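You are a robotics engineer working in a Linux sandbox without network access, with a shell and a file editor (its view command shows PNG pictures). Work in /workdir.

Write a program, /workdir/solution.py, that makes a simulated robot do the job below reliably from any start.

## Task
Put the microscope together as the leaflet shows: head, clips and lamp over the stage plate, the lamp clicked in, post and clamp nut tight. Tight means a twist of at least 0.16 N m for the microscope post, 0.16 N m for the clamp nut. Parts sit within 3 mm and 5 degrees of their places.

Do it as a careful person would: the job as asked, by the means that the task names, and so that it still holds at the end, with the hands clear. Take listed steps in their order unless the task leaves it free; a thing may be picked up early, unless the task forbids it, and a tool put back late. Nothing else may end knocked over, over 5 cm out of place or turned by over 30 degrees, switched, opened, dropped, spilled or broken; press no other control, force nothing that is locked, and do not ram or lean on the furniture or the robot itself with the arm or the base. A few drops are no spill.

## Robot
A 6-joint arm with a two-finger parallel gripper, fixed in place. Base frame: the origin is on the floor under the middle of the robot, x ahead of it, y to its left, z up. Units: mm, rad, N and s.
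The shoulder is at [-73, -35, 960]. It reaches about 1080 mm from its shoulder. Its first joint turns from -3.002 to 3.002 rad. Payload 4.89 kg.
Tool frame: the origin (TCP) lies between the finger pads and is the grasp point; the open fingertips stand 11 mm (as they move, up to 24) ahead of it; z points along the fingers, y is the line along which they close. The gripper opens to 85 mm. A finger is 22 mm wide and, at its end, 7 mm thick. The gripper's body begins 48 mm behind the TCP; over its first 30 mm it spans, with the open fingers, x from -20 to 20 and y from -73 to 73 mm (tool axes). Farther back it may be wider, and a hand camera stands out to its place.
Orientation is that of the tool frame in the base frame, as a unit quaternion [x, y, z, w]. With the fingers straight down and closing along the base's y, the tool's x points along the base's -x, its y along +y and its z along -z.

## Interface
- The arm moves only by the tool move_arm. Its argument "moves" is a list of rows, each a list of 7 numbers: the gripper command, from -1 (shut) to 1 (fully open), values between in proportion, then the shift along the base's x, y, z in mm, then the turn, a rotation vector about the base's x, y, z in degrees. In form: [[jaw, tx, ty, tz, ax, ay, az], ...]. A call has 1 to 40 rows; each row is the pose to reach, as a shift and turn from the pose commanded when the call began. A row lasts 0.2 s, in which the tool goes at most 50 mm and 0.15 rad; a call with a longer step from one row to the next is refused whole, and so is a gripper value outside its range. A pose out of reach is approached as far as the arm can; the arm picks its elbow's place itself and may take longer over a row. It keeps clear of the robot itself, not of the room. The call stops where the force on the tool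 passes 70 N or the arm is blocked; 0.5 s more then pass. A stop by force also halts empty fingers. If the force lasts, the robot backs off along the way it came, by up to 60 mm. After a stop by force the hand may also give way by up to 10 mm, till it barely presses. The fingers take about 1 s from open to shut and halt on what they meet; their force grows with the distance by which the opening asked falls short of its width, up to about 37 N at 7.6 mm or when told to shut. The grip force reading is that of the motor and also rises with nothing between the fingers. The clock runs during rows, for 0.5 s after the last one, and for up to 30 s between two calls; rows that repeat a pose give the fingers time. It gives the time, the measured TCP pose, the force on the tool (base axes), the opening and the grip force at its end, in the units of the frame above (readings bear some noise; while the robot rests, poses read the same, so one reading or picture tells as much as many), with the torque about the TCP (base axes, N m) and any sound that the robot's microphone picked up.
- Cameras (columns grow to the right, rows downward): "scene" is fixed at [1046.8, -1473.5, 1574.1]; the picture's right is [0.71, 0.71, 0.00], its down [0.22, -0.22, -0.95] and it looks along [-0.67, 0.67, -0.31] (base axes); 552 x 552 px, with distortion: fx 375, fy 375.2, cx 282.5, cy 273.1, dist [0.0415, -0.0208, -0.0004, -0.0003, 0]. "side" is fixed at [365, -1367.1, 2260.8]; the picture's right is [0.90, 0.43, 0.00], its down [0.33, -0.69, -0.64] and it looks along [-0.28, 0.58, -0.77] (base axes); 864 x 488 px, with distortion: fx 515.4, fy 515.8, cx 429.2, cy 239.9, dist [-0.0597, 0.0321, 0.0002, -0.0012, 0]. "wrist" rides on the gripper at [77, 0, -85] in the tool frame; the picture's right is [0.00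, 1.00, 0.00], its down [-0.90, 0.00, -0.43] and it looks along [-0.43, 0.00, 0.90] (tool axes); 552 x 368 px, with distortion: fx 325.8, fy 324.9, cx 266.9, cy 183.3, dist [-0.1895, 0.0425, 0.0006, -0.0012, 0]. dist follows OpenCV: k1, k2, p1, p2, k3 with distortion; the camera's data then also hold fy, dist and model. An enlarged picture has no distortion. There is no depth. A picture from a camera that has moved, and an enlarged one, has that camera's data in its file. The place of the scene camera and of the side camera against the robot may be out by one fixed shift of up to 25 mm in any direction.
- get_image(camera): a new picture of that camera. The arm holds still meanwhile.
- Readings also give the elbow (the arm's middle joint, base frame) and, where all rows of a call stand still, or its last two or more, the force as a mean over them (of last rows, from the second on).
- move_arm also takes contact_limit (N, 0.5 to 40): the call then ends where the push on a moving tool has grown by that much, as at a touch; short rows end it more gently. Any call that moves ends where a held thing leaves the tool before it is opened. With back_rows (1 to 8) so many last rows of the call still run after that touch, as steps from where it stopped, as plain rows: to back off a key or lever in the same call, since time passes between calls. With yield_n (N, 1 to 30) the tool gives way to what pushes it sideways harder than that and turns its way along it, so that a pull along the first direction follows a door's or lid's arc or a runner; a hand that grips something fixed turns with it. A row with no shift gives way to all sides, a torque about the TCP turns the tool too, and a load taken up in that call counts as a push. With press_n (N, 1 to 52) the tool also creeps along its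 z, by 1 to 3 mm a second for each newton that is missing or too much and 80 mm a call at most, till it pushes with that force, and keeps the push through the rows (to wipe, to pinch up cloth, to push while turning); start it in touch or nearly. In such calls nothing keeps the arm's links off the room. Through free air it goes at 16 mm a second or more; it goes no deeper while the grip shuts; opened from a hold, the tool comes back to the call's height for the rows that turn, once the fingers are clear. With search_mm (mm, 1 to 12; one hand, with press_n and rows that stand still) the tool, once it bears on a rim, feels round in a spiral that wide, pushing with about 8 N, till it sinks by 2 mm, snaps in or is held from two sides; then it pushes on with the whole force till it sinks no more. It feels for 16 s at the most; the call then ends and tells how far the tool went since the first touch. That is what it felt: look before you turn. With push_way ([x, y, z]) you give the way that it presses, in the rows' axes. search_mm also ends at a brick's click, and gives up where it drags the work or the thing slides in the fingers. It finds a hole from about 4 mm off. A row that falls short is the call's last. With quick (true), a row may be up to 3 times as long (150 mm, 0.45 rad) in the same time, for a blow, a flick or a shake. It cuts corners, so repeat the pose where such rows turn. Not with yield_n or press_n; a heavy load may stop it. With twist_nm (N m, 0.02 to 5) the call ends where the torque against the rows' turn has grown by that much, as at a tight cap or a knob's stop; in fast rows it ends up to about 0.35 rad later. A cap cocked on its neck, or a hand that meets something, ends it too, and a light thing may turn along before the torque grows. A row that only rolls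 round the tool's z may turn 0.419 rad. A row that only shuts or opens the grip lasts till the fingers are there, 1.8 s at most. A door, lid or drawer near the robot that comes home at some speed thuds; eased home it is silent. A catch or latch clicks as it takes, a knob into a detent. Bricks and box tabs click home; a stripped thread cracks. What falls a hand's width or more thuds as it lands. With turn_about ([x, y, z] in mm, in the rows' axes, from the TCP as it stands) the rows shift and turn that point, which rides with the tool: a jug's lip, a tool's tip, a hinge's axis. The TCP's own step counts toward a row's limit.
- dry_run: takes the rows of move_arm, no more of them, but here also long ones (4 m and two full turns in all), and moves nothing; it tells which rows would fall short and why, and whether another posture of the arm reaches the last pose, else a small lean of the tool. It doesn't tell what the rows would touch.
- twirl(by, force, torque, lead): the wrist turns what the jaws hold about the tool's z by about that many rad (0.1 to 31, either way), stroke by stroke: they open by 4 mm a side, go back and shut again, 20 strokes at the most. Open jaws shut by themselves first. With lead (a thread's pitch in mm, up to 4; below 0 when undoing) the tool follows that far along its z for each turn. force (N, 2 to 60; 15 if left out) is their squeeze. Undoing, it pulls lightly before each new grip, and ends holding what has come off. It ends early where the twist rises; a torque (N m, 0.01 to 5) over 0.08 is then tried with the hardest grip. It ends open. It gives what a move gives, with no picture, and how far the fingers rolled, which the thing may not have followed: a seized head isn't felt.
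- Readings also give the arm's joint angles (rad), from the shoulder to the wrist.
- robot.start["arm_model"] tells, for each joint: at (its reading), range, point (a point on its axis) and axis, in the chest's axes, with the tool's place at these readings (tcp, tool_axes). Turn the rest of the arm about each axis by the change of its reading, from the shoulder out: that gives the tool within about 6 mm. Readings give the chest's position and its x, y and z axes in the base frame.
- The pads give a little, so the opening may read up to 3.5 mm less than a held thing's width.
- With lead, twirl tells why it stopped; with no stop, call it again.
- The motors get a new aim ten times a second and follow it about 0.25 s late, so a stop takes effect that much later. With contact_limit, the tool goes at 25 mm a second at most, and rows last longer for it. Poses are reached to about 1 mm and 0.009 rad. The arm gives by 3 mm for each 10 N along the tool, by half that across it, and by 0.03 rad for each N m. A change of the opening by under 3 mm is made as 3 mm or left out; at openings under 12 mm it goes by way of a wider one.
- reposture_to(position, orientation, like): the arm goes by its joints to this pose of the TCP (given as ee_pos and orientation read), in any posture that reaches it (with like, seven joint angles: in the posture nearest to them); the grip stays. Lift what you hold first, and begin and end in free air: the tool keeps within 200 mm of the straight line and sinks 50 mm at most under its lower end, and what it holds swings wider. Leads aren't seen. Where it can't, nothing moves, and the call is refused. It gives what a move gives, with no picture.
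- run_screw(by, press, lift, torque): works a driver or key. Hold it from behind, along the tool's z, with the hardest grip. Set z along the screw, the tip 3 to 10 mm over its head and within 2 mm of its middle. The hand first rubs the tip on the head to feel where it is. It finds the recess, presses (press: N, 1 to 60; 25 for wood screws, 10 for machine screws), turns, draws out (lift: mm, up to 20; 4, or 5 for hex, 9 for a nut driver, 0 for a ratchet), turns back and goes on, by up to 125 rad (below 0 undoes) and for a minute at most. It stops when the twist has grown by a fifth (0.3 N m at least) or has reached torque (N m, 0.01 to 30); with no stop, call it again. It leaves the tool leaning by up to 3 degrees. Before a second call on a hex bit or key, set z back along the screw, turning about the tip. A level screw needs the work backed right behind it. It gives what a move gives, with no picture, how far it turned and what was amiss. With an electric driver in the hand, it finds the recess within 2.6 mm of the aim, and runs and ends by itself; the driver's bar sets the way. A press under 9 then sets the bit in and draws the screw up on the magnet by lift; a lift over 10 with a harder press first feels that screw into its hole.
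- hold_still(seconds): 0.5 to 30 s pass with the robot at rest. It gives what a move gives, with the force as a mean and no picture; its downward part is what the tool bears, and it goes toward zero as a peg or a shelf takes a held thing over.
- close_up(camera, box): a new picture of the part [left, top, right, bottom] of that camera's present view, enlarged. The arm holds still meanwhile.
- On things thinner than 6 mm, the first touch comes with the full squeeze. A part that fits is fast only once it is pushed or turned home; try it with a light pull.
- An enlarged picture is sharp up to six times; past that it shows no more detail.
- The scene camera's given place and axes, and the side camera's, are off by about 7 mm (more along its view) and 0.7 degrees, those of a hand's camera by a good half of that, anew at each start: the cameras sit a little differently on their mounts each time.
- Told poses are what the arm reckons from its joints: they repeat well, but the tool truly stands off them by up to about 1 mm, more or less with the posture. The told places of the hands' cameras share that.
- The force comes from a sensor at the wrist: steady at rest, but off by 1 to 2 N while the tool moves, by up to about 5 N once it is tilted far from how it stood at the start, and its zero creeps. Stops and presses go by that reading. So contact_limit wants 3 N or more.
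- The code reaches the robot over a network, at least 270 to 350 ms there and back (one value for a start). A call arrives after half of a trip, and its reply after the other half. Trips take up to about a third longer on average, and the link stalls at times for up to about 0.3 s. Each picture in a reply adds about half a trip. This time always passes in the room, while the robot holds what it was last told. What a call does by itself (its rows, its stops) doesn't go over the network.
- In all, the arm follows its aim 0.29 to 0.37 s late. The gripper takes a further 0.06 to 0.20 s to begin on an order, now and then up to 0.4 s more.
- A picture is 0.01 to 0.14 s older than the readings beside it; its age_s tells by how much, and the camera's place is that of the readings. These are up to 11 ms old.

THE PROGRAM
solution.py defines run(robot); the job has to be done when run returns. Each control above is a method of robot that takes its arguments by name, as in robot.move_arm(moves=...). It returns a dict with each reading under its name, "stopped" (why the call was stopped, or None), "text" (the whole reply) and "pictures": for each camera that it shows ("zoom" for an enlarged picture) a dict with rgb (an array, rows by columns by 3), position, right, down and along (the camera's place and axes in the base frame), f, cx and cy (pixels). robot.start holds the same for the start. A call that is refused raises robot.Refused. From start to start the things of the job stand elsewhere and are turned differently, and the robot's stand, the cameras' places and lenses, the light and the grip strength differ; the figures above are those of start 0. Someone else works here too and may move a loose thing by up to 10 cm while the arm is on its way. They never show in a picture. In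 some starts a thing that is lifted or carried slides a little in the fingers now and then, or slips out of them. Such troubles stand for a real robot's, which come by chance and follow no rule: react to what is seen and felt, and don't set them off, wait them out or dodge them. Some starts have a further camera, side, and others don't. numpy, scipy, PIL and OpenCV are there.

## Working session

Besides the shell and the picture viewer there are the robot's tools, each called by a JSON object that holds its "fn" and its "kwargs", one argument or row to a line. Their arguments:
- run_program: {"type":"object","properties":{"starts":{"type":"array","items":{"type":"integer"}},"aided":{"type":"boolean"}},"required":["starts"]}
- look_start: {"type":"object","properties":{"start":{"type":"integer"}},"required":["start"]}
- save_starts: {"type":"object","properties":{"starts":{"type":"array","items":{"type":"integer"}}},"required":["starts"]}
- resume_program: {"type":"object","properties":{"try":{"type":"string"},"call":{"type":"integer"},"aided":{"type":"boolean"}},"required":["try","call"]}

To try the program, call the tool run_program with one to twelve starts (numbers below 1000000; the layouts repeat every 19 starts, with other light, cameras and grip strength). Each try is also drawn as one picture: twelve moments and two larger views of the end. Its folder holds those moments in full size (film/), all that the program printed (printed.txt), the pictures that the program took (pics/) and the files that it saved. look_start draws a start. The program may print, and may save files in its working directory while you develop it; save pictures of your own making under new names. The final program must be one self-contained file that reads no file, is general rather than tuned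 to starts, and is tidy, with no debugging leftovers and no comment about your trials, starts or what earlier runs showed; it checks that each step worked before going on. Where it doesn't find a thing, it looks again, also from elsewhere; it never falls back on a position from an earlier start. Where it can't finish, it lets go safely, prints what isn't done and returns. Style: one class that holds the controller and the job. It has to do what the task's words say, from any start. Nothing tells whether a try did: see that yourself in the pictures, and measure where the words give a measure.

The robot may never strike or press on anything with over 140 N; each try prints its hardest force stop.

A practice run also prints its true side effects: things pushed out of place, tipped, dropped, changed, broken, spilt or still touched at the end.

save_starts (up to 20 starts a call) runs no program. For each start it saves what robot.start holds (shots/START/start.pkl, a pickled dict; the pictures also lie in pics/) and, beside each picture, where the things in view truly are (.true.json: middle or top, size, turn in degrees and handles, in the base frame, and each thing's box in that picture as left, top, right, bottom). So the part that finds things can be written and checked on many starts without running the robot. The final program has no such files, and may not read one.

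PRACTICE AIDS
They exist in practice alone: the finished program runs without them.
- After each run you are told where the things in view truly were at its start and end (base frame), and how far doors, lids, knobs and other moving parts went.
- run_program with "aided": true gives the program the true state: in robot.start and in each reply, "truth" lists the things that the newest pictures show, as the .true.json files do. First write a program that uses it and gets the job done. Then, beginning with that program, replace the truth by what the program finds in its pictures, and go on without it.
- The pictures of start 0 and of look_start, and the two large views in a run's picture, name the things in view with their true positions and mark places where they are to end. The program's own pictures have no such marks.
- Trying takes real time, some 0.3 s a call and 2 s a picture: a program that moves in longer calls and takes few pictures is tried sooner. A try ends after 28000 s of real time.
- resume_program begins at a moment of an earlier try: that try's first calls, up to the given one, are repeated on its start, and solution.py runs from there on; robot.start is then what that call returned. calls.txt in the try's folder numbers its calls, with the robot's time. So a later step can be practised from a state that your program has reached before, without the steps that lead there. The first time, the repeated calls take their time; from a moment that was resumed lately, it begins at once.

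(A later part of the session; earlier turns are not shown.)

{"fn": "run_program", "kwargs": {
  "starts": [0,1,3,5,6,7,9,11,15,16]
}}

```text
start 0: the program ran to its end; ended at 77 s after 42 calls; force stops 0; side effects: none; picture: runs/008_start0/film.png
truly, at the start (base frame, mm): round stage plate middle [187.0, 823.0, 754.0], turned -47.0 degrees; stage clip middle [134.0, 742.0, 758.0], turned -47.0 degrees; stop ring middle [89.0, 841.0, 750.0], turned -47.0 degrees; focus arm middle [46.0, 917.0, 764.0], turned -47.0 degrees; microscope head middle [438.0, 439.0, 797.0], turned -87.0 degrees; eyepiece middle [350.0, 553.0, 766.0], turned -46.0 degrees; eyepiece middle [395.0, 506.0, 766.0], turned -46.0 degrees; spot lamp middle [421.0, 542.0, 752.0], turned -84.0 degrees; microscope post middle [140.0, 888.0, 811.0], turned -47.0 degrees; clamp nut middle [47.0, 802.0, 753.0], turned -47.0 degrees
truly, at the end (base frame, mm): round stage plate middle [187.0, 823.0, 754.0], turned -47.0 degrees; stop ring middle [89.0, 841.0, 750.0], turned -47.0 degrees; focus arm middle [46.0, 917.0, 764.0], turned -47.0 degrees; microscope head middle [438.0, 439.0, 797.0], turned -87.0 degrees; eyepiece middle [350.0, 553.0, 766.0], turned -46.0 degrees; eyepiece middle [395.0, 506.0, 766.0], turned -46.0 degrees; spot lamp middle [421.0, 542.0, 752.0], turned -84.0 degrees; microscope post middle [140.0, 888.0, 811.0], turned -47.0 degrees; clamp nut middle [47.0, 802.0, 753.0], turned -47.0 degrees; microscope foot middle [286.0, 696.0, 759.0], turned -45.0 degrees; blue parts tray middle [448.0, 530.0, 748.0], turned -46.0 degrees; blue parts tray middle [96.0, 855.0, 748.0], turned -47.0 degrees; microscope leaflet middle [502.0, 890.0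, 873.0], turned -49.0 degrees
[281.46 695.94 758.75] 2

start 1: the program ran to its end; ended at 77 s after 40 calls; force stops 0; side effects: none; picture: runs/008_start1/film.png
truly, at the start (base frame, mm): round stage plate middle [163.0, 791.0, 754.0], turned -49.0 degrees; stage clip middle [53.0, 727.0, 749.0], turned -11.0 degrees; stage clip middle [106.0, 713.0, 758.0], turned -49.0 degrees; stop ring middle [65.0, 813.0, 750.0], turned -49.0 degrees; focus arm middle [25.0, 890.0, 764.0], turned -49.0 degrees; microscope head middle [479.0, 458.0, 797.0], turned -53.0 degrees; eyepiece middle [324.0, 515.0, 766.0], turned -53.0 degrees; eyepiece middle [393.0, 401.0, 766.0], turned -138.0 degrees; spot lamp middle [446.0, 542.0, 752.0], turned -92.0 degrees; microscope post middle [118.0, 858.0, 811.0], turned -49.0 degrees; clamp nut middle [22.0, 776.0, 753.0], turned -49.0 degrees
truly, at the end (base frame, mm): round stage plate middle [163.0, 791.0, 754.0], turned -49.0 degrees; stage clip middle [53.0, 727.0, 749.0], turned -11.0 degrees; stage clip middle [106.0, 713.0, 758.0], turned -49.0 degrees; stop ring middle [65.0, 813.0, 750.0], turned -49.0 degrees; focus arm middle [25.0, 890.0, 764.0], turned -49.0 degrees; microscope head middle [479.0, 458.0, 797.0], turned -53.0 degrees; eyepiece middle [324.0, 515.0, 766.0], turned -53.0 degrees; eyepiece middle [393.0, 401.0, 766.0], turned -138.0 degrees; spot lamp middle [446.0, 542.0, 752.0], turned -92.0 degrees; microscope post middle [118.0, 858.0, 811.0], turned -49.0 degrees; clamp nut middle [22.0, 776.0, 753.0], turned -49.0 degrees; microscope foot middle [251.0, 661.0, 759.0], turned -45.0 degrees; blue parts tray middle [419.0, 481.0, 748.0], turned -53.0 degrees; microscope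 leaflet middle [485.0, 807.0, 873.0], turned -45.0 degrees; blue parts tray middle [73.0, 827.0, 748.0], turned -49.0 degrees
[247.25 656.75 757.81] 1

start 3: the program ran to its end; ended at 75 s after 40 calls; force stops 0; side effects: none; picture: runs/008_start3/film.png
truly, at the start (base frame, mm): round stage plate middle [269.0, 690.0, 754.0], turned -48.0 degrees; stage clip middle [152.0, 630.0, 752.0], turned -53.0 degrees; stage clip middle [214.0, 611.0, 758.0], turned -48.0 degrees; stop ring middle [171.0, 710.0, 750.0], turned -48.0 degrees; focus arm middle [129.0, 787.0, 764.0], turned -48.0 degrees; microscope head middle [569.0, 359.0, 797.0], turned -52.0 degrees; eyepiece middle [413.0, 414.0, 766.0], turned -52.0 degrees; eyepiece middle [453.0, 363.0, 766.0], turned -52.0 degrees; spot lamp middle [486.0, 437.0, 752.0], turned -114.0 degrees; microscope post middle [223.0, 757.0, 811.0], turned -48.0 degrees; clamp nut middle [128.0, 673.0, 753.0], turned -48.0 degrees; blue parts tray middle [509.0, 381.0, 748.0], turned -52.0 degrees; microscope foot middle [357.0, 555.0, 759.0], turned -45.0 degrees
truly, at the end (base frame, mm): round stage plate middle [269.0, 690.0, 754.0], turned -48.0 degrees; stage clip middle [152.0, 630.0, 752.0], turned -53.0 degrees; stage clip middle [214.0, 611.0, 758.0], turned -48.0 degrees; stop ring middle [171.0, 710.0, 750.0], turned -48.0 degrees; focus arm middle [129.0, 787.0, 764.0], turned -48.0 degrees; microscope head middle [569.0, 359.0, 797.0], turned -52.0 degrees; eyepiece middle [413.0, 414.0, 766.0], turned -52.0 degrees; eyepiece middle [453.0, 363.0, 766.0], turned -52.0 degrees; spot lamp middle [486.0, 437.0, 752.0], turned -114.0 degrees; microscope post middle [223.0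, 757.0, 811.0], turned -48.0 degrees; clamp nut middle [128.0, 673.0, 753.0], turned -48.0 degrees; microscope foot middle [357.0, 555.0, 759.0], turned -45.0 degrees; blue parts tray middle [509.0, 381.0, 748.0], turned -52.0 degrees; blue parts tray middle [179.0, 724.0, 748.0], turned -48.0 degrees; microscope leaflet middle [594.0, 736.0, 873.0], turned -54.0 degrees
[349.93 553.12 762.21] 1

start 5: the program ran to its end; ended at 76 s after 38 calls; force stops 0; side effects: none; picture: runs/008_start5/film.png
truly, at the start (base frame, mm): round stage plate middle [232.0, 797.0, 754.0], turned -47.0 degrees; stage clip middle [127.0, 721.0, 752.0], turned -36.0 degrees; stage clip middle [179.0, 716.0, 758.0], turned -47.0 degrees; stop ring middle [134.0, 815.0, 750.0], turned -47.0 degrees; focus arm middle [91.0, 891.0, 764.0], turned -47.0 degrees; microscope head middle [525.0, 447.0, 797.0], turned -39.0 degrees; eyepiece middle [360.0, 466.0, 766.0], turned -39.0 degrees; eyepiece middle [467.0, 415.0, 766.0], turned 51.0 degrees; spot lamp middle [430.0, 528.0, 752.0], turned -130.0 degrees; microscope post middle [185.0, 863.0, 811.0], turned -47.0 degrees; clamp nut middle [92.0, 776.0, 753.0], turned -47.0 degrees; blue parts tray middle [461.0, 455.0, 748.0], turned -39.0 degrees; microscope foot middle [322.0, 661.0, 759.0], turned -45.0 degrees
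truly, at the end (base frame, mm): round stage plate middle [232.0, 797.0, 754.0], turned -47.0 degrees; stage clip middle [127.0, 721.0, 752.0], turned -36.0 degrees; stage clip middle [179.0, 716.0, 758.0], turned -47.0 degrees; stop ring middle [134.0, 815.0, 750.0], turned -47.0 degrees; focus arm middle [91.0, 891.0, 764.0], turned -47.0 degrees; microscope head middle [525.0, 447.0, 797.0], turned -39.0 degrees; eyepiece middle [360.0, 466.0, 766.0], turned -39.0 degrees; eyepiece middle [467.0, 415.0, 766.0], turned 51.0 degrees; spot lamp middle [430.0, 528.0, 752.0], turned -130.0 degrees; microscope post middle [185.0, 863.0, 811.0], turned -47.0 degrees; clamp nut middle [92.0, 776.0, 753.0], turned -47.0 degrees; microscope foot middle [322.0, 661.0, 759.0], turned -45.0 degrees; blue parts tray middle [461.0, 455.0, 748.0], turned -39.0 degrees; microscope leaflet middle [467.0, 910.0, 873.0], turned -35.0 degrees; blue parts tray middle [142.0, 829.0, 748.0], turned -47.0 degrees; brown mailer front wall middle [370.0, 752.0, 561.0], turned to 0.0 degrees (shut 90.0, open 0.0)
truly, parts that move: brown mailer front wall turns from 90 (shut) to 0 (open) degrees: 0 at the start, 0 to 0 on the way, 0 at the end; brown mailer right front ear turns from 90 (shut) to 0 (open) degrees: -0 at the start, -0 to -0 on the way, -0 at the end
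[319.09 658.86 766.57] 1

start 6: the program ran to its end; ended at 74 s after 37 calls; force stops 0; side effects: none; picture: runs/008_start6/film.png
truly, at the start (base frame, mm): round stage plate middle [547.0, 449.0, 754.0], turned -104.0 degrees; stage clip middle [462.0, 495.0, 758.0], turned -104.0 degrees; stage clip middle [451.0, 450.0, 758.0], turned -104.0 degrees; stop ring middle [509.0, 542.0, 750.0], turned -104.0 degrees; focus arm middle [550.0, 619.0, 764.0], turned -104.0 degrees; microscope head middle [570.0, 65.0, 797.0], turned 105.0 degrees; eyepiece middle [438.0, 100.0, 766.0], turned -76.0 degrees; eyepiece middle [502.0, 78.0, 766.0], turned 113.0 degrees; spot lamp middle [484.0, -6.0, 752.0], turned -165.0 degrees; microscope post middle [577.0, 524.0, 811.0], turned -104.0 degrees; clamp nut middle [454.0, 556.0, 753.0], turned -104.0 degrees; blue parts tray middle [525.0, 543.0, 748.0], turned -104.0 degrees; microscope foot middle [545.0, 290.0, 759.0], turned -90.0 degrees
truly, at the end (base frame, mm): round stage plate middle [547.0, 449.0, 754.0], turned -104.0 degrees; stage clip middle [462.0, 495.0, 758.0], turned -104.0 degrees; stage clip middle [451.0, 450.0, 758.0], turned -104.0 degrees; stop ring middle [509.0, 542.0, 750.0], turned -104.0 degrees; focus arm middle [550.0, 619.0, 764.0], turned -104.0 degrees; microscope head middle [570.0, 65.0, 797.0], turned 105.0 degrees; eyepiece middle [438.0, 100.0, 766.0], turned -76.0 degrees; eyepiece middle [502.0, 78.0, 766.0], turned 113.0 degrees; spot lamp middle [484.0, -6.0, 752.0], turned -165.0 degrees; microscope post middle [577.0, 524.0, 811.0], turned -104.0 degrees; clamp nut middle [454.0, 556.0, 753.0], turned -104.0 degrees; microscope foot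 middle [545.0, 290.0, 759.0], turned -90.0 degrees; microscope leaflet middle [806.0, 287.0, 873.0], turned -84.0 degrees; blue parts tray middle [512.0, 31.0, 748.0], turned -76.0 degrees; blue parts tray middle [525.0, 543.0, 748.0], turned -104.0 degrees
[544.01 288.4  757.66] 1
none _F 0

start 7: the program ran to its end; ended at 75 s after 40 calls; force stops 0; side effects: none; picture: runs/008_start7/film.png
truly, at the start (base frame, mm): round stage plate middle [265.0, 753.0, 754.0], turned -45.0 degrees; stage clip middle [182.0, 703.0, 758.0], turned -45.0 degrees; stage clip middle [215.0, 670.0, 758.0], turned -45.0 degrees; stop ring middle [157.0, 789.0, 750.0], turned -134.0 degrees; focus arm middle [120.0, 841.0, 764.0], turned -45.0 degrees; microscope head middle [518.0, 354.0, 797.0], turned 82.0 degrees; eyepiece middle [402.0, 469.0, 766.0], turned -52.0 degrees; eyepiece middle [453.0, 449.0, 766.0], turned -32.0 degrees; spot lamp middle [502.0, 501.0, 753.0], turned -9.0 degrees; microscope post middle [216.0, 817.0, 811.0], turned -45.0 degrees; clamp nut middle [126.0, 727.0, 753.0], turned -45.0 degrees; microscope foot middle [357.0, 626.0, 759.0], turned -45.0 degrees; blue parts tray middle [173.0, 781.0, 748.0], turned -45.0 degrees
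truly, at the end (base frame, mm): round stage plate middle [265.0, 753.0, 754.0], turned -45.0 degrees; stage clip middle [182.0, 703.0, 758.0], turned -45.0 degrees; stage clip middle [215.0, 670.0, 758.0], turned -45.0 degrees; stop ring middle [157.0, 789.0, 750.0], turned -134.0 degrees; focus arm middle [120.0, 841.0, 764.0], turned -45.0 degrees; microscope head middle [518.0, 354.0, 797.0], turned 82.0 degrees; eyepiece middle [402.0, 469.0, 766.0], turned -52.0 degrees; eyepiece middle [453.0, 449.0, 766.0], turned -32.0 degrees; spot lamp middle [502.0, 501.0, 753.0], turned -9.0 degrees; microscope post middle [216.0, 817.0, 811.0], turned -45.0 degrees; clamp nut middle [126.0, 727.0, 753.0], turned -45.0 degrees; microscope foot middle [357.0, 626.0, 759.0], turned -45.0 degrees; blue parts tray middle [498.0, 435.0, 748.0], turned -52.0 degrees; blue parts tray middle [173.0, 781.0, 748.0], turned -45.0 degrees; microscope leaflet middle [536.0, 865.0, 873.0], turned -27.0 degrees
[358.63 623.13 754.91] 1

start 9: the program ran to its end; ended at 74 s after 40 calls; force stops 0; side effects: none; picture: runs/008_start9/film.png
truly, at the start (base frame, mm): round stage plate middle [230.0, 859.0, 754.0], turned -45.0 degrees; stage clip middle [147.0, 809.0, 758.0], turned -45.0 degrees; stage clip middle [180.0, 776.0, 758.0], turned -45.0 degrees; stop ring middle [142.0, 882.0, 750.0], turned -45.0 degrees; focus arm middle [85.0, 947.0, 764.0], turned -45.0 degrees; microscope head middle [556.0, 550.0, 797.0], turned -52.0 degrees; eyepiece middle [400.0, 605.0, 766.0], turned -52.0 degrees; eyepiece middle [483.0, 649.0, 766.0], turned 87.0 degrees; spot lamp middle [483.0, 523.0, 752.0], turned 89.0 degrees; microscope post middle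 [180.0, 923.0, 811.0], turned -45.0 degrees; clamp nut middle [91.0, 833.0, 753.0], turned -45.0 degrees; microscope foot middle [322.0, 732.0, 759.0], turned -45.0 degrees; blue parts tray middle [496.0, 572.0, 748.0], turned -52.0 degrees
truly, at the end (base frame, mm): round stage plate middle [230.0, 859.0, 754.0], turned -45.0 degrees; stage clip middle [180.0, 776.0, 758.0], turned -45.0 degrees; stop ring middle [142.0, 882.0, 750.0], turned -45.0 degrees; focus arm middle [85.0, 947.0, 764.0], turned -45.0 degrees; microscope head middle [556.0, 550.0, 797.0], turned -52.0 degrees; eyepiece middle [400.0, 605.0, 766.0], turned -52.0 degrees; eyepiece middle [483.0, 649.0, 766.0], turned 87.0 degrees; spot lamp middle [483.0, 523.0, 752.0], turned 89.0 degrees; microscope post middle [180.0, 923.0, 811.0], turned -45.0 degrees; clamp nut middle [91.0, 833.0, 753.0], turned -45.0 degrees; microscope foot middle [322.0, 732.0, 759.0], turned -45.0 degrees; blue parts tray middle [496.0, 572.0, 748.0], turned -52.0 degrees; microscope leaflet middle [479.0, 957.0, 873.0], turned -49.0 degrees; blue parts tray middle [138.0, 887.0, 748.0], turned -45.0 degrees
[317.94 734.48 763.64] 1

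start 11: the program ran to its end; ended at 77 s after 40 calls; force stops 0; side effects: none; picture: runs/008_start11/film.png
truly, at the start (base frame, mm): round stage plate middle [159.0, 788.0, 754.0], turned -45.0 degrees; stage clip middle [69.0, 769.0, 752.0], turned -39.0 degrees; stage clip middle [109.0, 706.0, 758.0], turned -45.0 degrees; stop ring middle [78.0, 808.0, 750.0], turned -128.0 degrees; focus arm middle [14.0, 877.0, 764.0], turned -45.0 degrees; microscope head middle [473.0, 476.0, 797.0], turned -48.0 degrees; eyepiece middle [314.0, 521.0, 766.0], turned -48.0 degrees; eyepiece middle [381.0, 418.0, 766.0], turned -66.0 degrees; spot lamp middle [363.0, 525.0, 752.0], turned -147.0 degrees; microscope post middle [110.0, 852.0, 811.0], turned -45.0 degrees; clamp nut middle [39.0, 773.0, 753.0], turned -69.0 degrees; microscope foot middle [251.0, 661.0, 759.0], turned -45.0 degrees; blue parts tray middle [67.0, 817.0, 748.0], turned -45.0 degrees; blue parts tray middle [411.0, 495.0, 748.0], turned -48.0 degrees
truly, at the end (base frame, mm): round stage plate middle [159.0, 788.0, 754.0], turned -45.0 degrees; stage clip middle [109.0, 706.0, 758.0], turned -45.0 degrees; stop ring middle [78.0, 808.0, 750.0], turned -128.0 degrees; focus arm middle [14.0, 877.0, 764.0], turned -45.0 degrees; microscope head middle [473.0, 476.0, 797.0], turned -48.0 degrees; eyepiece middle [314.0, 521.0, 766.0], turned -48.0 degrees; eyepiece middle [381.0, 418.0, 766.0], turned -66.0 degrees; spot lamp middle [363.0, 525.0, 752.0], turned -147.0 degrees; microscope post middle [110.0, 852.0, 811.0], turned -45.0 degrees; clamp nut middle [39.0, 773.0, 753.0], turned -69.0 degrees; microscope foot middle [251.0, 661.0, 759.0], turned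 -45.0 degrees; blue parts tray middle [411.0, 495.0, 748.0], turned -48.0 degrees; microscope leaflet middle [434.0, 885.0, 873.0], turned -50.0 degrees; blue parts tray middle [67.0, 817.0, 748.0], turned -45.0 degrees
[250.75 664.36 763.98] 1

start 15: the program ran to its end; ended at 75 s after 40 calls; force stops 0; side effects: none; picture: runs/008_start15/film.png
truly, at the start (base frame, mm): round stage plate middle [159.0, 718.0, 754.0], turned -45.0 degrees; stage clip middle [96.0, 640.0, 752.0], turned -49.0 degrees; stage clip middle [109.0, 635.0, 758.0], turned -45.0 degrees; stop ring middle [67.0, 747.0, 750.0], turned 75.0 degrees; focus arm middle [14.0, 806.0, 764.0], turned -45.0 degrees; microscope head middle [486.0, 395.0, 797.0], turned -50.0 degrees; eyepiece middle [328.0, 446.0, 766.0], turned -50.0 degrees; eyepiece middle [417.0, 333.0, 766.0], turned 82.0 degrees; spot lamp middle [355.0, 386.0, 752.0], turned -175.0 degrees; microscope post middle [110.0, 781.0, 811.0], turned -45.0 degrees; clamp nut middle [20.0, 692.0, 753.0], turned -45.0 degrees; microscope foot middle [251.0, 590.0, 759.0], turned -45.0 degrees; blue parts tray middle [425.0, 416.0, 748.0], turned -50.0 degrees; blue parts tray middle [67.0, 746.0, 748.0], turned -45.0 degrees
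truly, at the end (base frame, mm): round stage plate middle [159.0, 718.0, 754.0], turned -45.0 degrees; stage clip middle [96.0, 640.0, 752.0], turned -49.0 degrees; stage clip middle [109.0, 635.0, 758.0], turned -45.0 degrees; stop ring middle [67.0, 747.0, 750.0], turned 75.0 degrees; focus arm middle [14.0, 806.0, 764.0], turned -45.0 degrees; microscope head middle [486.0, 395.0, 797.0], turned -50.0 degrees; eyepiece middle [328.0, 446.0, 766.0], turned -50.0 degrees; eyepiece middle [417.0, 333.0, 766.0], turned 82.0 degrees; spot lamp middle [355.0, 386.0, 752.0], turned -175.0 degrees; microscope post middle [110.0, 781.0, 811.0], turned -45.0 degrees; clamp nut middle [20.0, 692.0, 753.0], turned -45.0 degrees; microscope foot middle [251.0, 590.0, 759.0], turned -45.0 degrees; blue parts tray middle [425.0, 416.0, 748.0], turned -50.0 degrees; microscope leaflet middle [481.0, 774.0, 873.0], turned -34.0 degrees; blue parts tray middle [67.0, 746.0, 748.0], turned -45.0 degrees
[252.88 589.21 764.03] 1

start 16: the program ran to its end; ended at 71 s after 38 calls; force stops 0; side effects: none; picture: runs/008_start16/film.png
truly, at the start (base frame, mm): round stage plate middle [620.0, 495.0, 754.0], turned -90.0 degrees; stage clip middle [534.0, 518.0, 758.0], turned -73.0 degrees; stage clip middle [526.0, 472.0, 758.0], turned -90.0 degrees; stop ring middle [560.0, 575.0, 750.0], turned -90.0 degrees; focus arm middle [579.0, 660.0, 764.0], turned -90.0 degrees; microscope head middle [599.0, 42.0, 797.0], turned -100.0 degrees; eyepiece middle [535.0, 195.0, 766.0], turned -100.0 degrees; eyepiece middle [505.0, 41.0, 766.0], turned -12.0 degrees; spot lamp middle [647.0, 107.0, 753.0], turned -106.0 degrees; microscope post middle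 [630.0, 575.0, 811.0], turned -90.0 degrees; clamp nut middle [503.0, 575.0, 753.0], turned -90.0 degrees; microscope foot middle [595.0, 340.0, 759.0], turned -90.0 degrees; blue parts tray middle [575.0, 102.0, 748.0], turned -100.0 degrees; blue parts tray middle [575.0, 580.0, 748.0], turned -90.0 degrees; microscope leaflet middle [874.0, 289.0, 873.0], turned -108.0 degrees
truly, at the end (base frame, mm): round stage plate middle [620.0, 495.0, 754.0], turned -90.0 degrees; stage clip middle [534.0, 518.0, 758.0], turned -73.0 degrees; stage clip middle [526.0, 472.0, 758.0], turned -90.0 degrees; stop ring middle [560.0, 575.0, 750.0], turned -90.0 degrees; focus arm middle [579.0, 660.0, 764.0], turned -90.0 degrees; microscope head middle [599.0, 42.0, 797.0], turned -100.0 degrees; eyepiece middle [535.0, 195.0, 766.0], turned -100.0 degrees; eyepiece middle [505.0, 41.0, 766.0], turned -12.0 degrees; spot lamp middle [647.0, 107.0, 753.0], turned -106.0 degrees; microscope post middle [630.0, 575.0, 811.0], turned -90.0 degrees; clamp nut middle [503.0, 575.0, 753.0], turned -90.0 degrees; microscope foot middle [595.0, 340.0, 759.0], turned -90.0 degrees; blue parts tray middle [575.0, 102.0, 748.0], turned -100.0 degrees; microscope leaflet middle [874.0, 289.0, 873.0], turned -108.0 degrees; blue parts tray middle [575.0, 580.0, 748.0], turned -90.0 degrees
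[593.37 332.29 769.26] 1
```

```bash
cd /workdir; ls; ls dev runs; cat dev/mk.sh; nproc; free -g
```

```text
dev
pics
runs
shots
solution.py
start0
dev:
base.py
cal2.pkl
core.py
ctl_1.py
ctl_2.py
dbg.py
e1.py
e2.py
f1.py
f2.py
f3.py
f4.py
f5.py
geo.py
mk.sh
mont.py
parts.py
t.py
tools.py

runs:
002_start0
003_start0
004_start0
006_start2
007_start0
007_start1
008_start0
008_start1
008_start11
008_start15
008_start16
008_start3
008_start5
008_start6
008_start7
008_start9
cd /workdir/dev; cat geo.py parts.py ctl_*.py > core.py; cat core.py "$@" > ../solution.py
2
               total        used        free      shared  buff/cache   available
Mem:               3           0           3           0           0           3
Swap:              0           0           0
```

```bash
cd /workdir/dev; cat geo.py; cat parts.py
```

```text
import itertools

import cv2
import numpy as np
from scipy.spatial.transform import Rotation

X, Y, Z = np.eye(3)
OTHER, DARK, LIGHT, CHROME = range(4)


def unit(v):
    v = np.asarray(v, float)
    return v / np.linalg.norm(v, axis=-1, keepdims=True)


def rotvec(v):
    return cv2.Rodrigues(np.asarray(v, float))[0]


def rot(axis, degrees):
    return rotvec(unit(axis) * np.radians(degrees))


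def swing(a, b):
    """The least rotation that takes direction a to direction b."""
    a, b = unit(a), unit(b)
    axis = np.cross(a, b)
    if np.linalg.norm(axis) < 1e-9:
        axis = np.cross(a, Y if abs(a[1]) < 0.9 else X)
    return rotvec(unit(axis) * np.arccos(np.clip(a @ b, -1, 1)))


def turn_between(a, b):
    """Rotation vector (base axes) that takes rotation a to rotation b."""
    return Rotation.from_matrix(b[:3, :3] @ a[:3, :3].T).as_rotvec()


def pose(p=(0, 0, 0), R=None):
    T = np.eye(4)
    T[:3, 3] = p
    if R is not None:
        T[:3, :3] = R
    return T


def inv(T):
    return pose(-T[:3, :3].T @ T[:3, 3], T[:3, :3].T)


def apply(T, points):
    return np.asarray(points, float) @ T[:3, :3].T + T[:3, 3]


def lathe(profile, colour, at=None, rims=(), limbs=()):
    """A turned shape from (radius, height) pairs, running counter-clockwise round the material.

    rims and limbs index the corners and sides whose outlines are sharp enough to measure by."""
    return dict(profile=np.array(profile, float), colour=colour, at=pose() if at is None else at,
                rims=rims, limbs=limbs)


def box(low, high, colour, at=None, edges=''):
    """A box; edges holds 't' for those round its top, 'b' its bottom and 'v' the upright ones."""
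    return dict(low=np.array(low, float), high=np.array(high, float), colour=colour,
                at=pose() if at is None else at, edges=edges)


def placed(shapes, T):
    return [dict(s, at=T @ s['at']) for s in shapes]


def cast(shapes, eye, points):
    """First hit of the rays from eye through points: fraction of the way, and colour (-1: none)."""
    best = np.full(len(points), np.inf)
    colour = np.full(len(points), -1)
    with np.errstate(all='ignore'):
        for s in shapes:
            R = s['at'][:3, :3]
            o = (eye - s['at'][:3, 3]) @ R
            d = (points - eye) @ R
            if 'profile' in s:
                (r0, z0), (r1, z1) = s['profile'][:-1].T[:, :, None], s['profile'][1:].T[:, :, None]
                z1 = np.where(z1 == z0, z0 + 0.01, z1)
                k = (r1 - r0) / (z1 - z0)
                ro = r0 + k * (o[2] - z0)
                a = d[:, 0] ** 2 + d[:, 1] ** 2 - (k * d[:, 2]) ** 2
                b = d[:, :2] @ o[:2] - k * ro * d[:, 2]
                root = np.sqrt(b * b - a * (o[:2] @ o[:2] - ro * ro))
                t = np.stack([(-b - root) / a, (-b + root) / a])
                u = (o[2] + t * d[:, 2] - z0) / (z1 - z0)
                t = np.where((u >= 0) & (u <= 1) & (t > 0), t, np.inf).min(axis=(0, 1))
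            else:
                ta, tb = (s['low'] - o) / d, (s['high'] - o) / d
                near, far = np.minimum(ta, tb).max(axis=1), np.maximum(ta, tb).min(axis=1)
                t = np.where((near <= far) & (near > 0), near, np.inf)
            colour[t < best] = s['colour']
            best = np.minimum(best, t)
    return best, colour


def outline(shapes, eye, gap, counts=None):
    """Points and tangents along the edges and limbs of shapes, about gap mm apart, as seen from eye."""
    points, tangents = [], []

    def line(a, b, T):
        n = max(2, int(np.linalg.norm(b - a) / gap))
        points.append(apply(T, a + np.outer((np.arange(n) + 1) / (n + 1), b - a)))
        tangents.append(np.tile(T[:3, :3] @ unit(b - a), (n, 1)))

    for s in shapes:
        T = s['at']
        if 'profile' in s:
            o = (eye - T[:3, 3]) @ T[:3, :3]
            for i in s['rims']:
                r, z = s['profile'][i]
                a = np.linspace(0, 2 * np.pi, max(16, int(2 * np.pi * r / gap)), endpoint=False)
                points.append(apply(T, np.c_[r * np.cos(a), r * np.sin(a), np.full(len(a), z)]))
                tangents.append(np.c_[-np.sin(a), np.cos(a), 0 * a] @ T[:3, :3].T)
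            for i in s['limbs']:
                (r0, z0), (r1, z1) = s['profile'][i:i + 2]
                c = (r0 + (r1 - r0) * (o[2] - z0) / (z1 - z0)) / (np.hypot(o[0], o[1]) + 1e-9)
                if abs(c) < 0.9:
                    for a in np.arctan2(o[1], o[0]) + np.array([1, -1]) * np.arccos(c):
                        e = np.array([np.cos(a), np.sin(a), 0])
                        line(e * r0 + Z * z0, e * r1 + Z * z1, T)
        else:
            (x0, y0, z0), (x1, y1, z1) = s['low'], s['high']
            ring = np.array([[x0, y0, 0], [x1, y0, 0], [x1, y1, 0], [x0, y1, 0], [x0, y0, 0]])
            for a, b in zip(ring, ring[1:]):
                for kind, p, q in (('t', a + Z * z1, b + Z * z1), ('b', a + Z * z0, b + Z * z0),
                                   ('v', a + Z * z0, a + Z * z1)):
                    if kind in s['edges']:
                        line(p, q, T)
    if not points:
        return np.zeros((0, 3)), np.zeros((0, 3))
    return np.vstack(points), np.vstack(tangents)


def project(view, points):
    c = (points - view['T'][:3, 3]) @ view['T'][:3, :3]
    return c[..., :2] / np.maximum(c[..., 2:], 1.0) * view['f'] + view['c']


def sample(image, uv):
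    """Bilinear values of image at the pixel places uv (rows, columns, 2)."""
    return cv2.remap(image, uv.astype(np.float32), None, cv2.INTER_LINEAR, borderMode=cv2.BORDER_REPLICATE)


def seen_edges(view, shapes, others, gap):
    """The visible outline points of shapes, with their pixels and unit normals in the picture."""
    eye = view['T'][:3, 3]
    points, tangents = outline(shapes, eye, gap)
    uv = project(view, points)
    h, w = view['image'].shape[:2]
    keep = (uv[:, 0] > 4) & (uv[:, 0] < w - 5) & (uv[:, 1] > 4) & (uv[:, 1] < h - 5)
    keep &= (1 - cast(shapes + others, eye, points)[0]) * np.linalg.norm(points - eye, axis=1) < 0.8
    along = unit(project(view, points + 0.2 * tangents) - uv + 1e-9)
    return points[keep], uv[keep], np.c_[-along[:, 1], along[:, 0]][keep]


def edge_offsets(view, uv, normal, reach):
    """Signed distance in pixels to the nearest clear edge along each normal, and its strength."""
    steps = np.arange(-np.ceil(reach) - 2, np.ceil(reach) + 2.1, 0.5)
    across = uv[:, None] + steps[None, :, None] * normal[:, None]
    side = np.c_[normal[:, 1], -normal[:, 0]][:, None] * 1.5
    values = sum(sample(view['image'], across + k * side) for k in (-1, 0, 1)) / 3
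    slope = np.linalg.norm(values[:, 4:] - values[:, :-4], axis=2) / 2
    steps = steps[3:-3]
    left, mid, right = slope[:, :-2], slope[:, 1:-1], slope[:, 2:]
    merit = ((mid >= left) & (mid > right)) * np.sqrt(np.minimum(mid, 25)) * np.exp(-(steps / reach) ** 2)
    rows, i = np.arange(len(uv)), merit.argmax(axis=1)
    left, mid, right = left[rows, i], mid[rows, i], right[rows, i]
    fine = np.clip(0.5 * (left - right) / (left - 2 * mid + right - 1e-6), -0.5, 0.5)
    return steps[i] + 0.5 * fine, mid * (merit[rows, i] > 0)


def fit(shapes, T, views, others=(), reaches=(2.5, 1.6, 1.0, 0.6, 0.4, 0.3), slack=(5, 5, 5, 5, 5, 5),
        axes=np.eye(3), pivot=(0, 0, 0), wobble=0.3, camera=None):
    """Refines the pose T till the outlines of shapes lie on the edges in the views.

    slack is how far T may be off, in mm along and degrees about axes; wobble how far each view's
    place may be. With camera (the mount's error so far) that is refined too. Returns the pose,
    the share of the outline that found an edge, the mount's error, and each view's own shift."""
    prior = np.r_[slack[:3], np.radians(slack[3:]), [10, 10, 15], np.radians([1, 1, 1]), [wobble] * 3 * len(views)]
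    prior = 1 / prior ** 2
    total, support = np.zeros(len(prior)), 0.0
    for reach in reaches:
        centre, rows, offsets, weights, scales = apply(T, pivot), [], [], [], []
        for i, view in enumerate(views):
            at = view['T'] if camera is None else view['told'] @ camera
            view = dict(view, T=pose(total[12 + 3 * i:15 + 3 * i]) @ at)
            px = view['f'] / np.linalg.norm(centre - at[:3, 3])
            hidden = list(others) + view.get('hand', [])
            points, uv, normal = seen_edges(view, placed(shapes, T), hidden, max(0.7, 3 / px))
            if len(points) < 5:
                continue
            offset, strength = edge_offsets(view, uv, normal, max(1.6, reach * px))
            c = apply(inv(view['T']), points)
            slope = np.c_[normal, -np.sum(normal * c[:, :2], axis=1) / c[:, 2]] * view['f'] / c[:, 2:]
            world = slope @ at[:3, :3].T
            row = np.zeros((len(points), len(prior)))
            row[:, :6] = np.c_[world @ axes, np.cross(points - centre, world) @ axes]
            if camera is not None:
                row[:, 6:12] = -np.c_[slope, np.cross(c, slope)]
            row[:, 12 + 3 * i:15 + 3 * i] = -world
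            rows.append(row)
            offsets.append(offset)
            weights.append(np.clip((strength - 1.2) / 4, 0, 1))
            scales.append(np.tile([max(0.6, 0.4 * reach * px), max(1.0, 0.25 * px)], (len(points), 1)))
        if not rows:
            return T, 0.0, camera, total[12:].reshape(-1, 3)
        J, offset, weight, scale = np.vstack(rows), np.concatenate(offsets), np.concatenate(weights), np.vstack(scales)
        step = np.zeros(len(prior))
        for _ in range(6):
            w = weight / (1 + ((offset - J @ step) / scale[:, 0]) ** 2) ** 2 / scale[:, 0] ** 2 / 3
            step = np.linalg.solve((J.T * w) @ J + np.diag(prior), (J.T * w) @ offset - prior * total)
        total += step
        support = float(np.mean(weight * (np.abs(offset - J @ step) < scale[:, 1])))
        T = pose(centre + axes @ step[:3], rotvec(axes @ step[3:6])) @ pose(-centre) @ T
        if camera is not None:
            camera = camera @ pose(step[6:9], rotvec(step[9:12]))
    return T, support, camera, total[12:].reshape(-1, 3)


def from_above(view, image, height, low, high, cell):
    """The image laid onto a level plane; rows run along y and columns along x."""
    x, y = np.meshgrid(np.arange(low[0], high[0], cell), np.arange(low[1], high[1], cell))
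    uv = project(view, np.dstack([x, y, np.full(x.shape, height)]))
    return cv2.remap(image, uv.astype(np.float32), None, cv2.INTER_LINEAR)


def rod(a, b, profile, colour, **marks):
    """A lathe shape along the line from a to b; profile is a function of the length."""
    a, b = np.array(a, float), np.array(b, float)
    return lathe(profile(np.linalg.norm(b - a)), colour, pose(a, swing(Z, b - a)), **marks)


def disc(x, y, radius, z=0.05):
    return lathe([(radius, z), (0, z)], OTHER, pose([x, y, 0]), rims=[0])


def cup(x, y, outer, inner, height):
    return lathe([(outer, 0), (outer, height), (inner, height), (inner, 0)], OTHER, pose([x, y, 0]),
                 rims=[1, 2], limbs=[0])


def rounded_box(low, high, r, colour):
    low, high = np.array(low, float), np.array(high, float)
    corners = [np.array(c) for c in itertools.product(*zip(low + r, high - r))]
    return [box(low + 0.3 * r, high - 0.3 * r, colour)] + [
        rod(a, b, lambda n: [(r, 0), (r, n)], colour, limbs=[0])
        for a, b in itertools.combinations(corners, 2) if np.sum(a != b) == 1]


TUBES = [pose([x, -13.9, 99.8], rot(X, 25)) for x in (-28, 28)]
NECK = [(0, 0, 27), (0, 0, 42.7), (0, -2.8, 52.9), (0, -9.8, 57.7), (0, -18.9, 53.1)]
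SHAPES = {
    'foot': [box([-60, -85, -22], [60, 85, 0], LIGHT, edges='t'),
             disc(0, -25, 29.4), disc(21, 14, 2.1), disc(-21, 14, 2.1), disc(44, 22, 5.4, 0.2),
             lathe([(16, 0), (16, 4), (3.9, 4)], LIGHT, pose([0, 58, 0]), rims=[1]),
             lathe([(3.9, 4), (3.9, 15.5), (0, 15.5)], CHROME, pose([0, 58, 0]), limbs=[0])],
    'plate': [lathe([(0, 0), (28.3, 0), (29, 0.7), (29, 6.5), (28.5, 7), (0, 7)], DARK, rims=[2, 3])],
    'clip': [lathe([(0, -10), (1.9, -10), (1.9, 0), (6, 0), (6, 11.5), (5, 12.6)], CHROME, rims=[3, 5], limbs=[1, 3]),
             lathe([(5, 12.6), (0, 12.6)], LIGHT),
             box([-4, -44, 2.8], [4, -5, 3.6], LIGHT, edges='t')],
    'lamp': [lathe([(0, 0), (9, 0), (9, 24.8), (3.5, 27.5), (0, 27.5)], DARK, rims=[1, 2], limbs=[1]),
             lathe([(0, -10), (2.9, -10), (2.9, 0)], CHROME, limbs=[1]),
             rod((0, -17.5, 53), (0, -25.5, 42.1), lambda n: [(0, 0), (4, 0), (6.4, 3.7), (6.4, n), (0, n)], DARK,
                 rims=[3], limbs=[1, 2])]
    + [rod(a, b, lambda n: [(0, 0), (2.7, 0), (2.7, n), (0, n)], CHROME, limbs=[1]) for a, b in zip(NECK, NECK[1:])],
    'post': [lathe([(0, 0), (13, 0), (13, 70), (10, 70), (10, 118.5), (8, 120.7), (3.9, 120.7), (3.9, 133), (0, 133)],
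                   CHROME, rims=[2, 3, 4, 5, 7], limbs=[1, 3, 6])],
    'ring': [lathe([(10.3, 0.8), (18, 0.8), (18, 11.3), (10.3, 11.3), (10.3, 0.8)], DARK, rims=[0, 1, 2, 3], limbs=[1])],
    'arm': [lathe([(10.2, 0), (18, 0), (18, 40), (10.2, 40), (10.2, 0)], LIGHT, rims=[1, 2, 3], limbs=[1]),
            lathe([(23.3, 9), (29.5, 9), (29.5, 26), (24.5, 26), (23.3, 25), (23.3, 9)], LIGHT, pose([0, -83, 0]),
                  rims=[0, 1, 2, 3], limbs=[1]),
            box([-14, -48.8, 2], [14, -12, 39.7], LIGHT, edges='t'), box([-11, -57, 10], [11, -48.8, 25], LIGHT)]
    + [lathe([(0, 14.3), (12.5, 14.3), (12.5, 26.6), (7, 28.6), (0, 28.6)], DARK, pose([0, -34, 21.5], rot(Y, a)),
             rims=[1, 2, 3], limbs=[1]) for a in (-90, 90)],
    'nut': [lathe([(0, 0.7), (15.1, 0.7), (15.1, 12), (14.6, 12), (14.6, 15.8), (8, 17.5), (0, 18)], DARK,
                  rims=[1, 4], limbs=[1])],
    'head': [lathe([(0, 0), (21.5, 0), (22.8, 1.5), (22.8, 40)], DARK, rims=[2], limbs=[2])]
    + rounded_box([-44, -22, 40], [44, 22, 73.7], 3, LIGHT)
    + [lathe([(14.4, -38), (14.4, 0), (12.7, 0), (11.6, -1.2), (11.6, -22), (0, -22)], DARK, at, rims=[1, 2], limbs=[0])
       for at in TUBES],
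    'eyepiece': [lathe([(0, 0.5), (11.2, 0.5), (11.2, 20)], CHROME, rims=[1], limbs=[1]),
                 lathe([(11.2, 20), (14.3, 20), (14.3, 25.6), (14.3, 27.8), (14.3, 41.5), (12.9, 44), (8.5, 44)], DARK,
                       rims=[1, 2, 3, 5, 6], limbs=[1, 3]),
                 lathe([(8.5, 44), (0, 44)], OTHER)],
}
```

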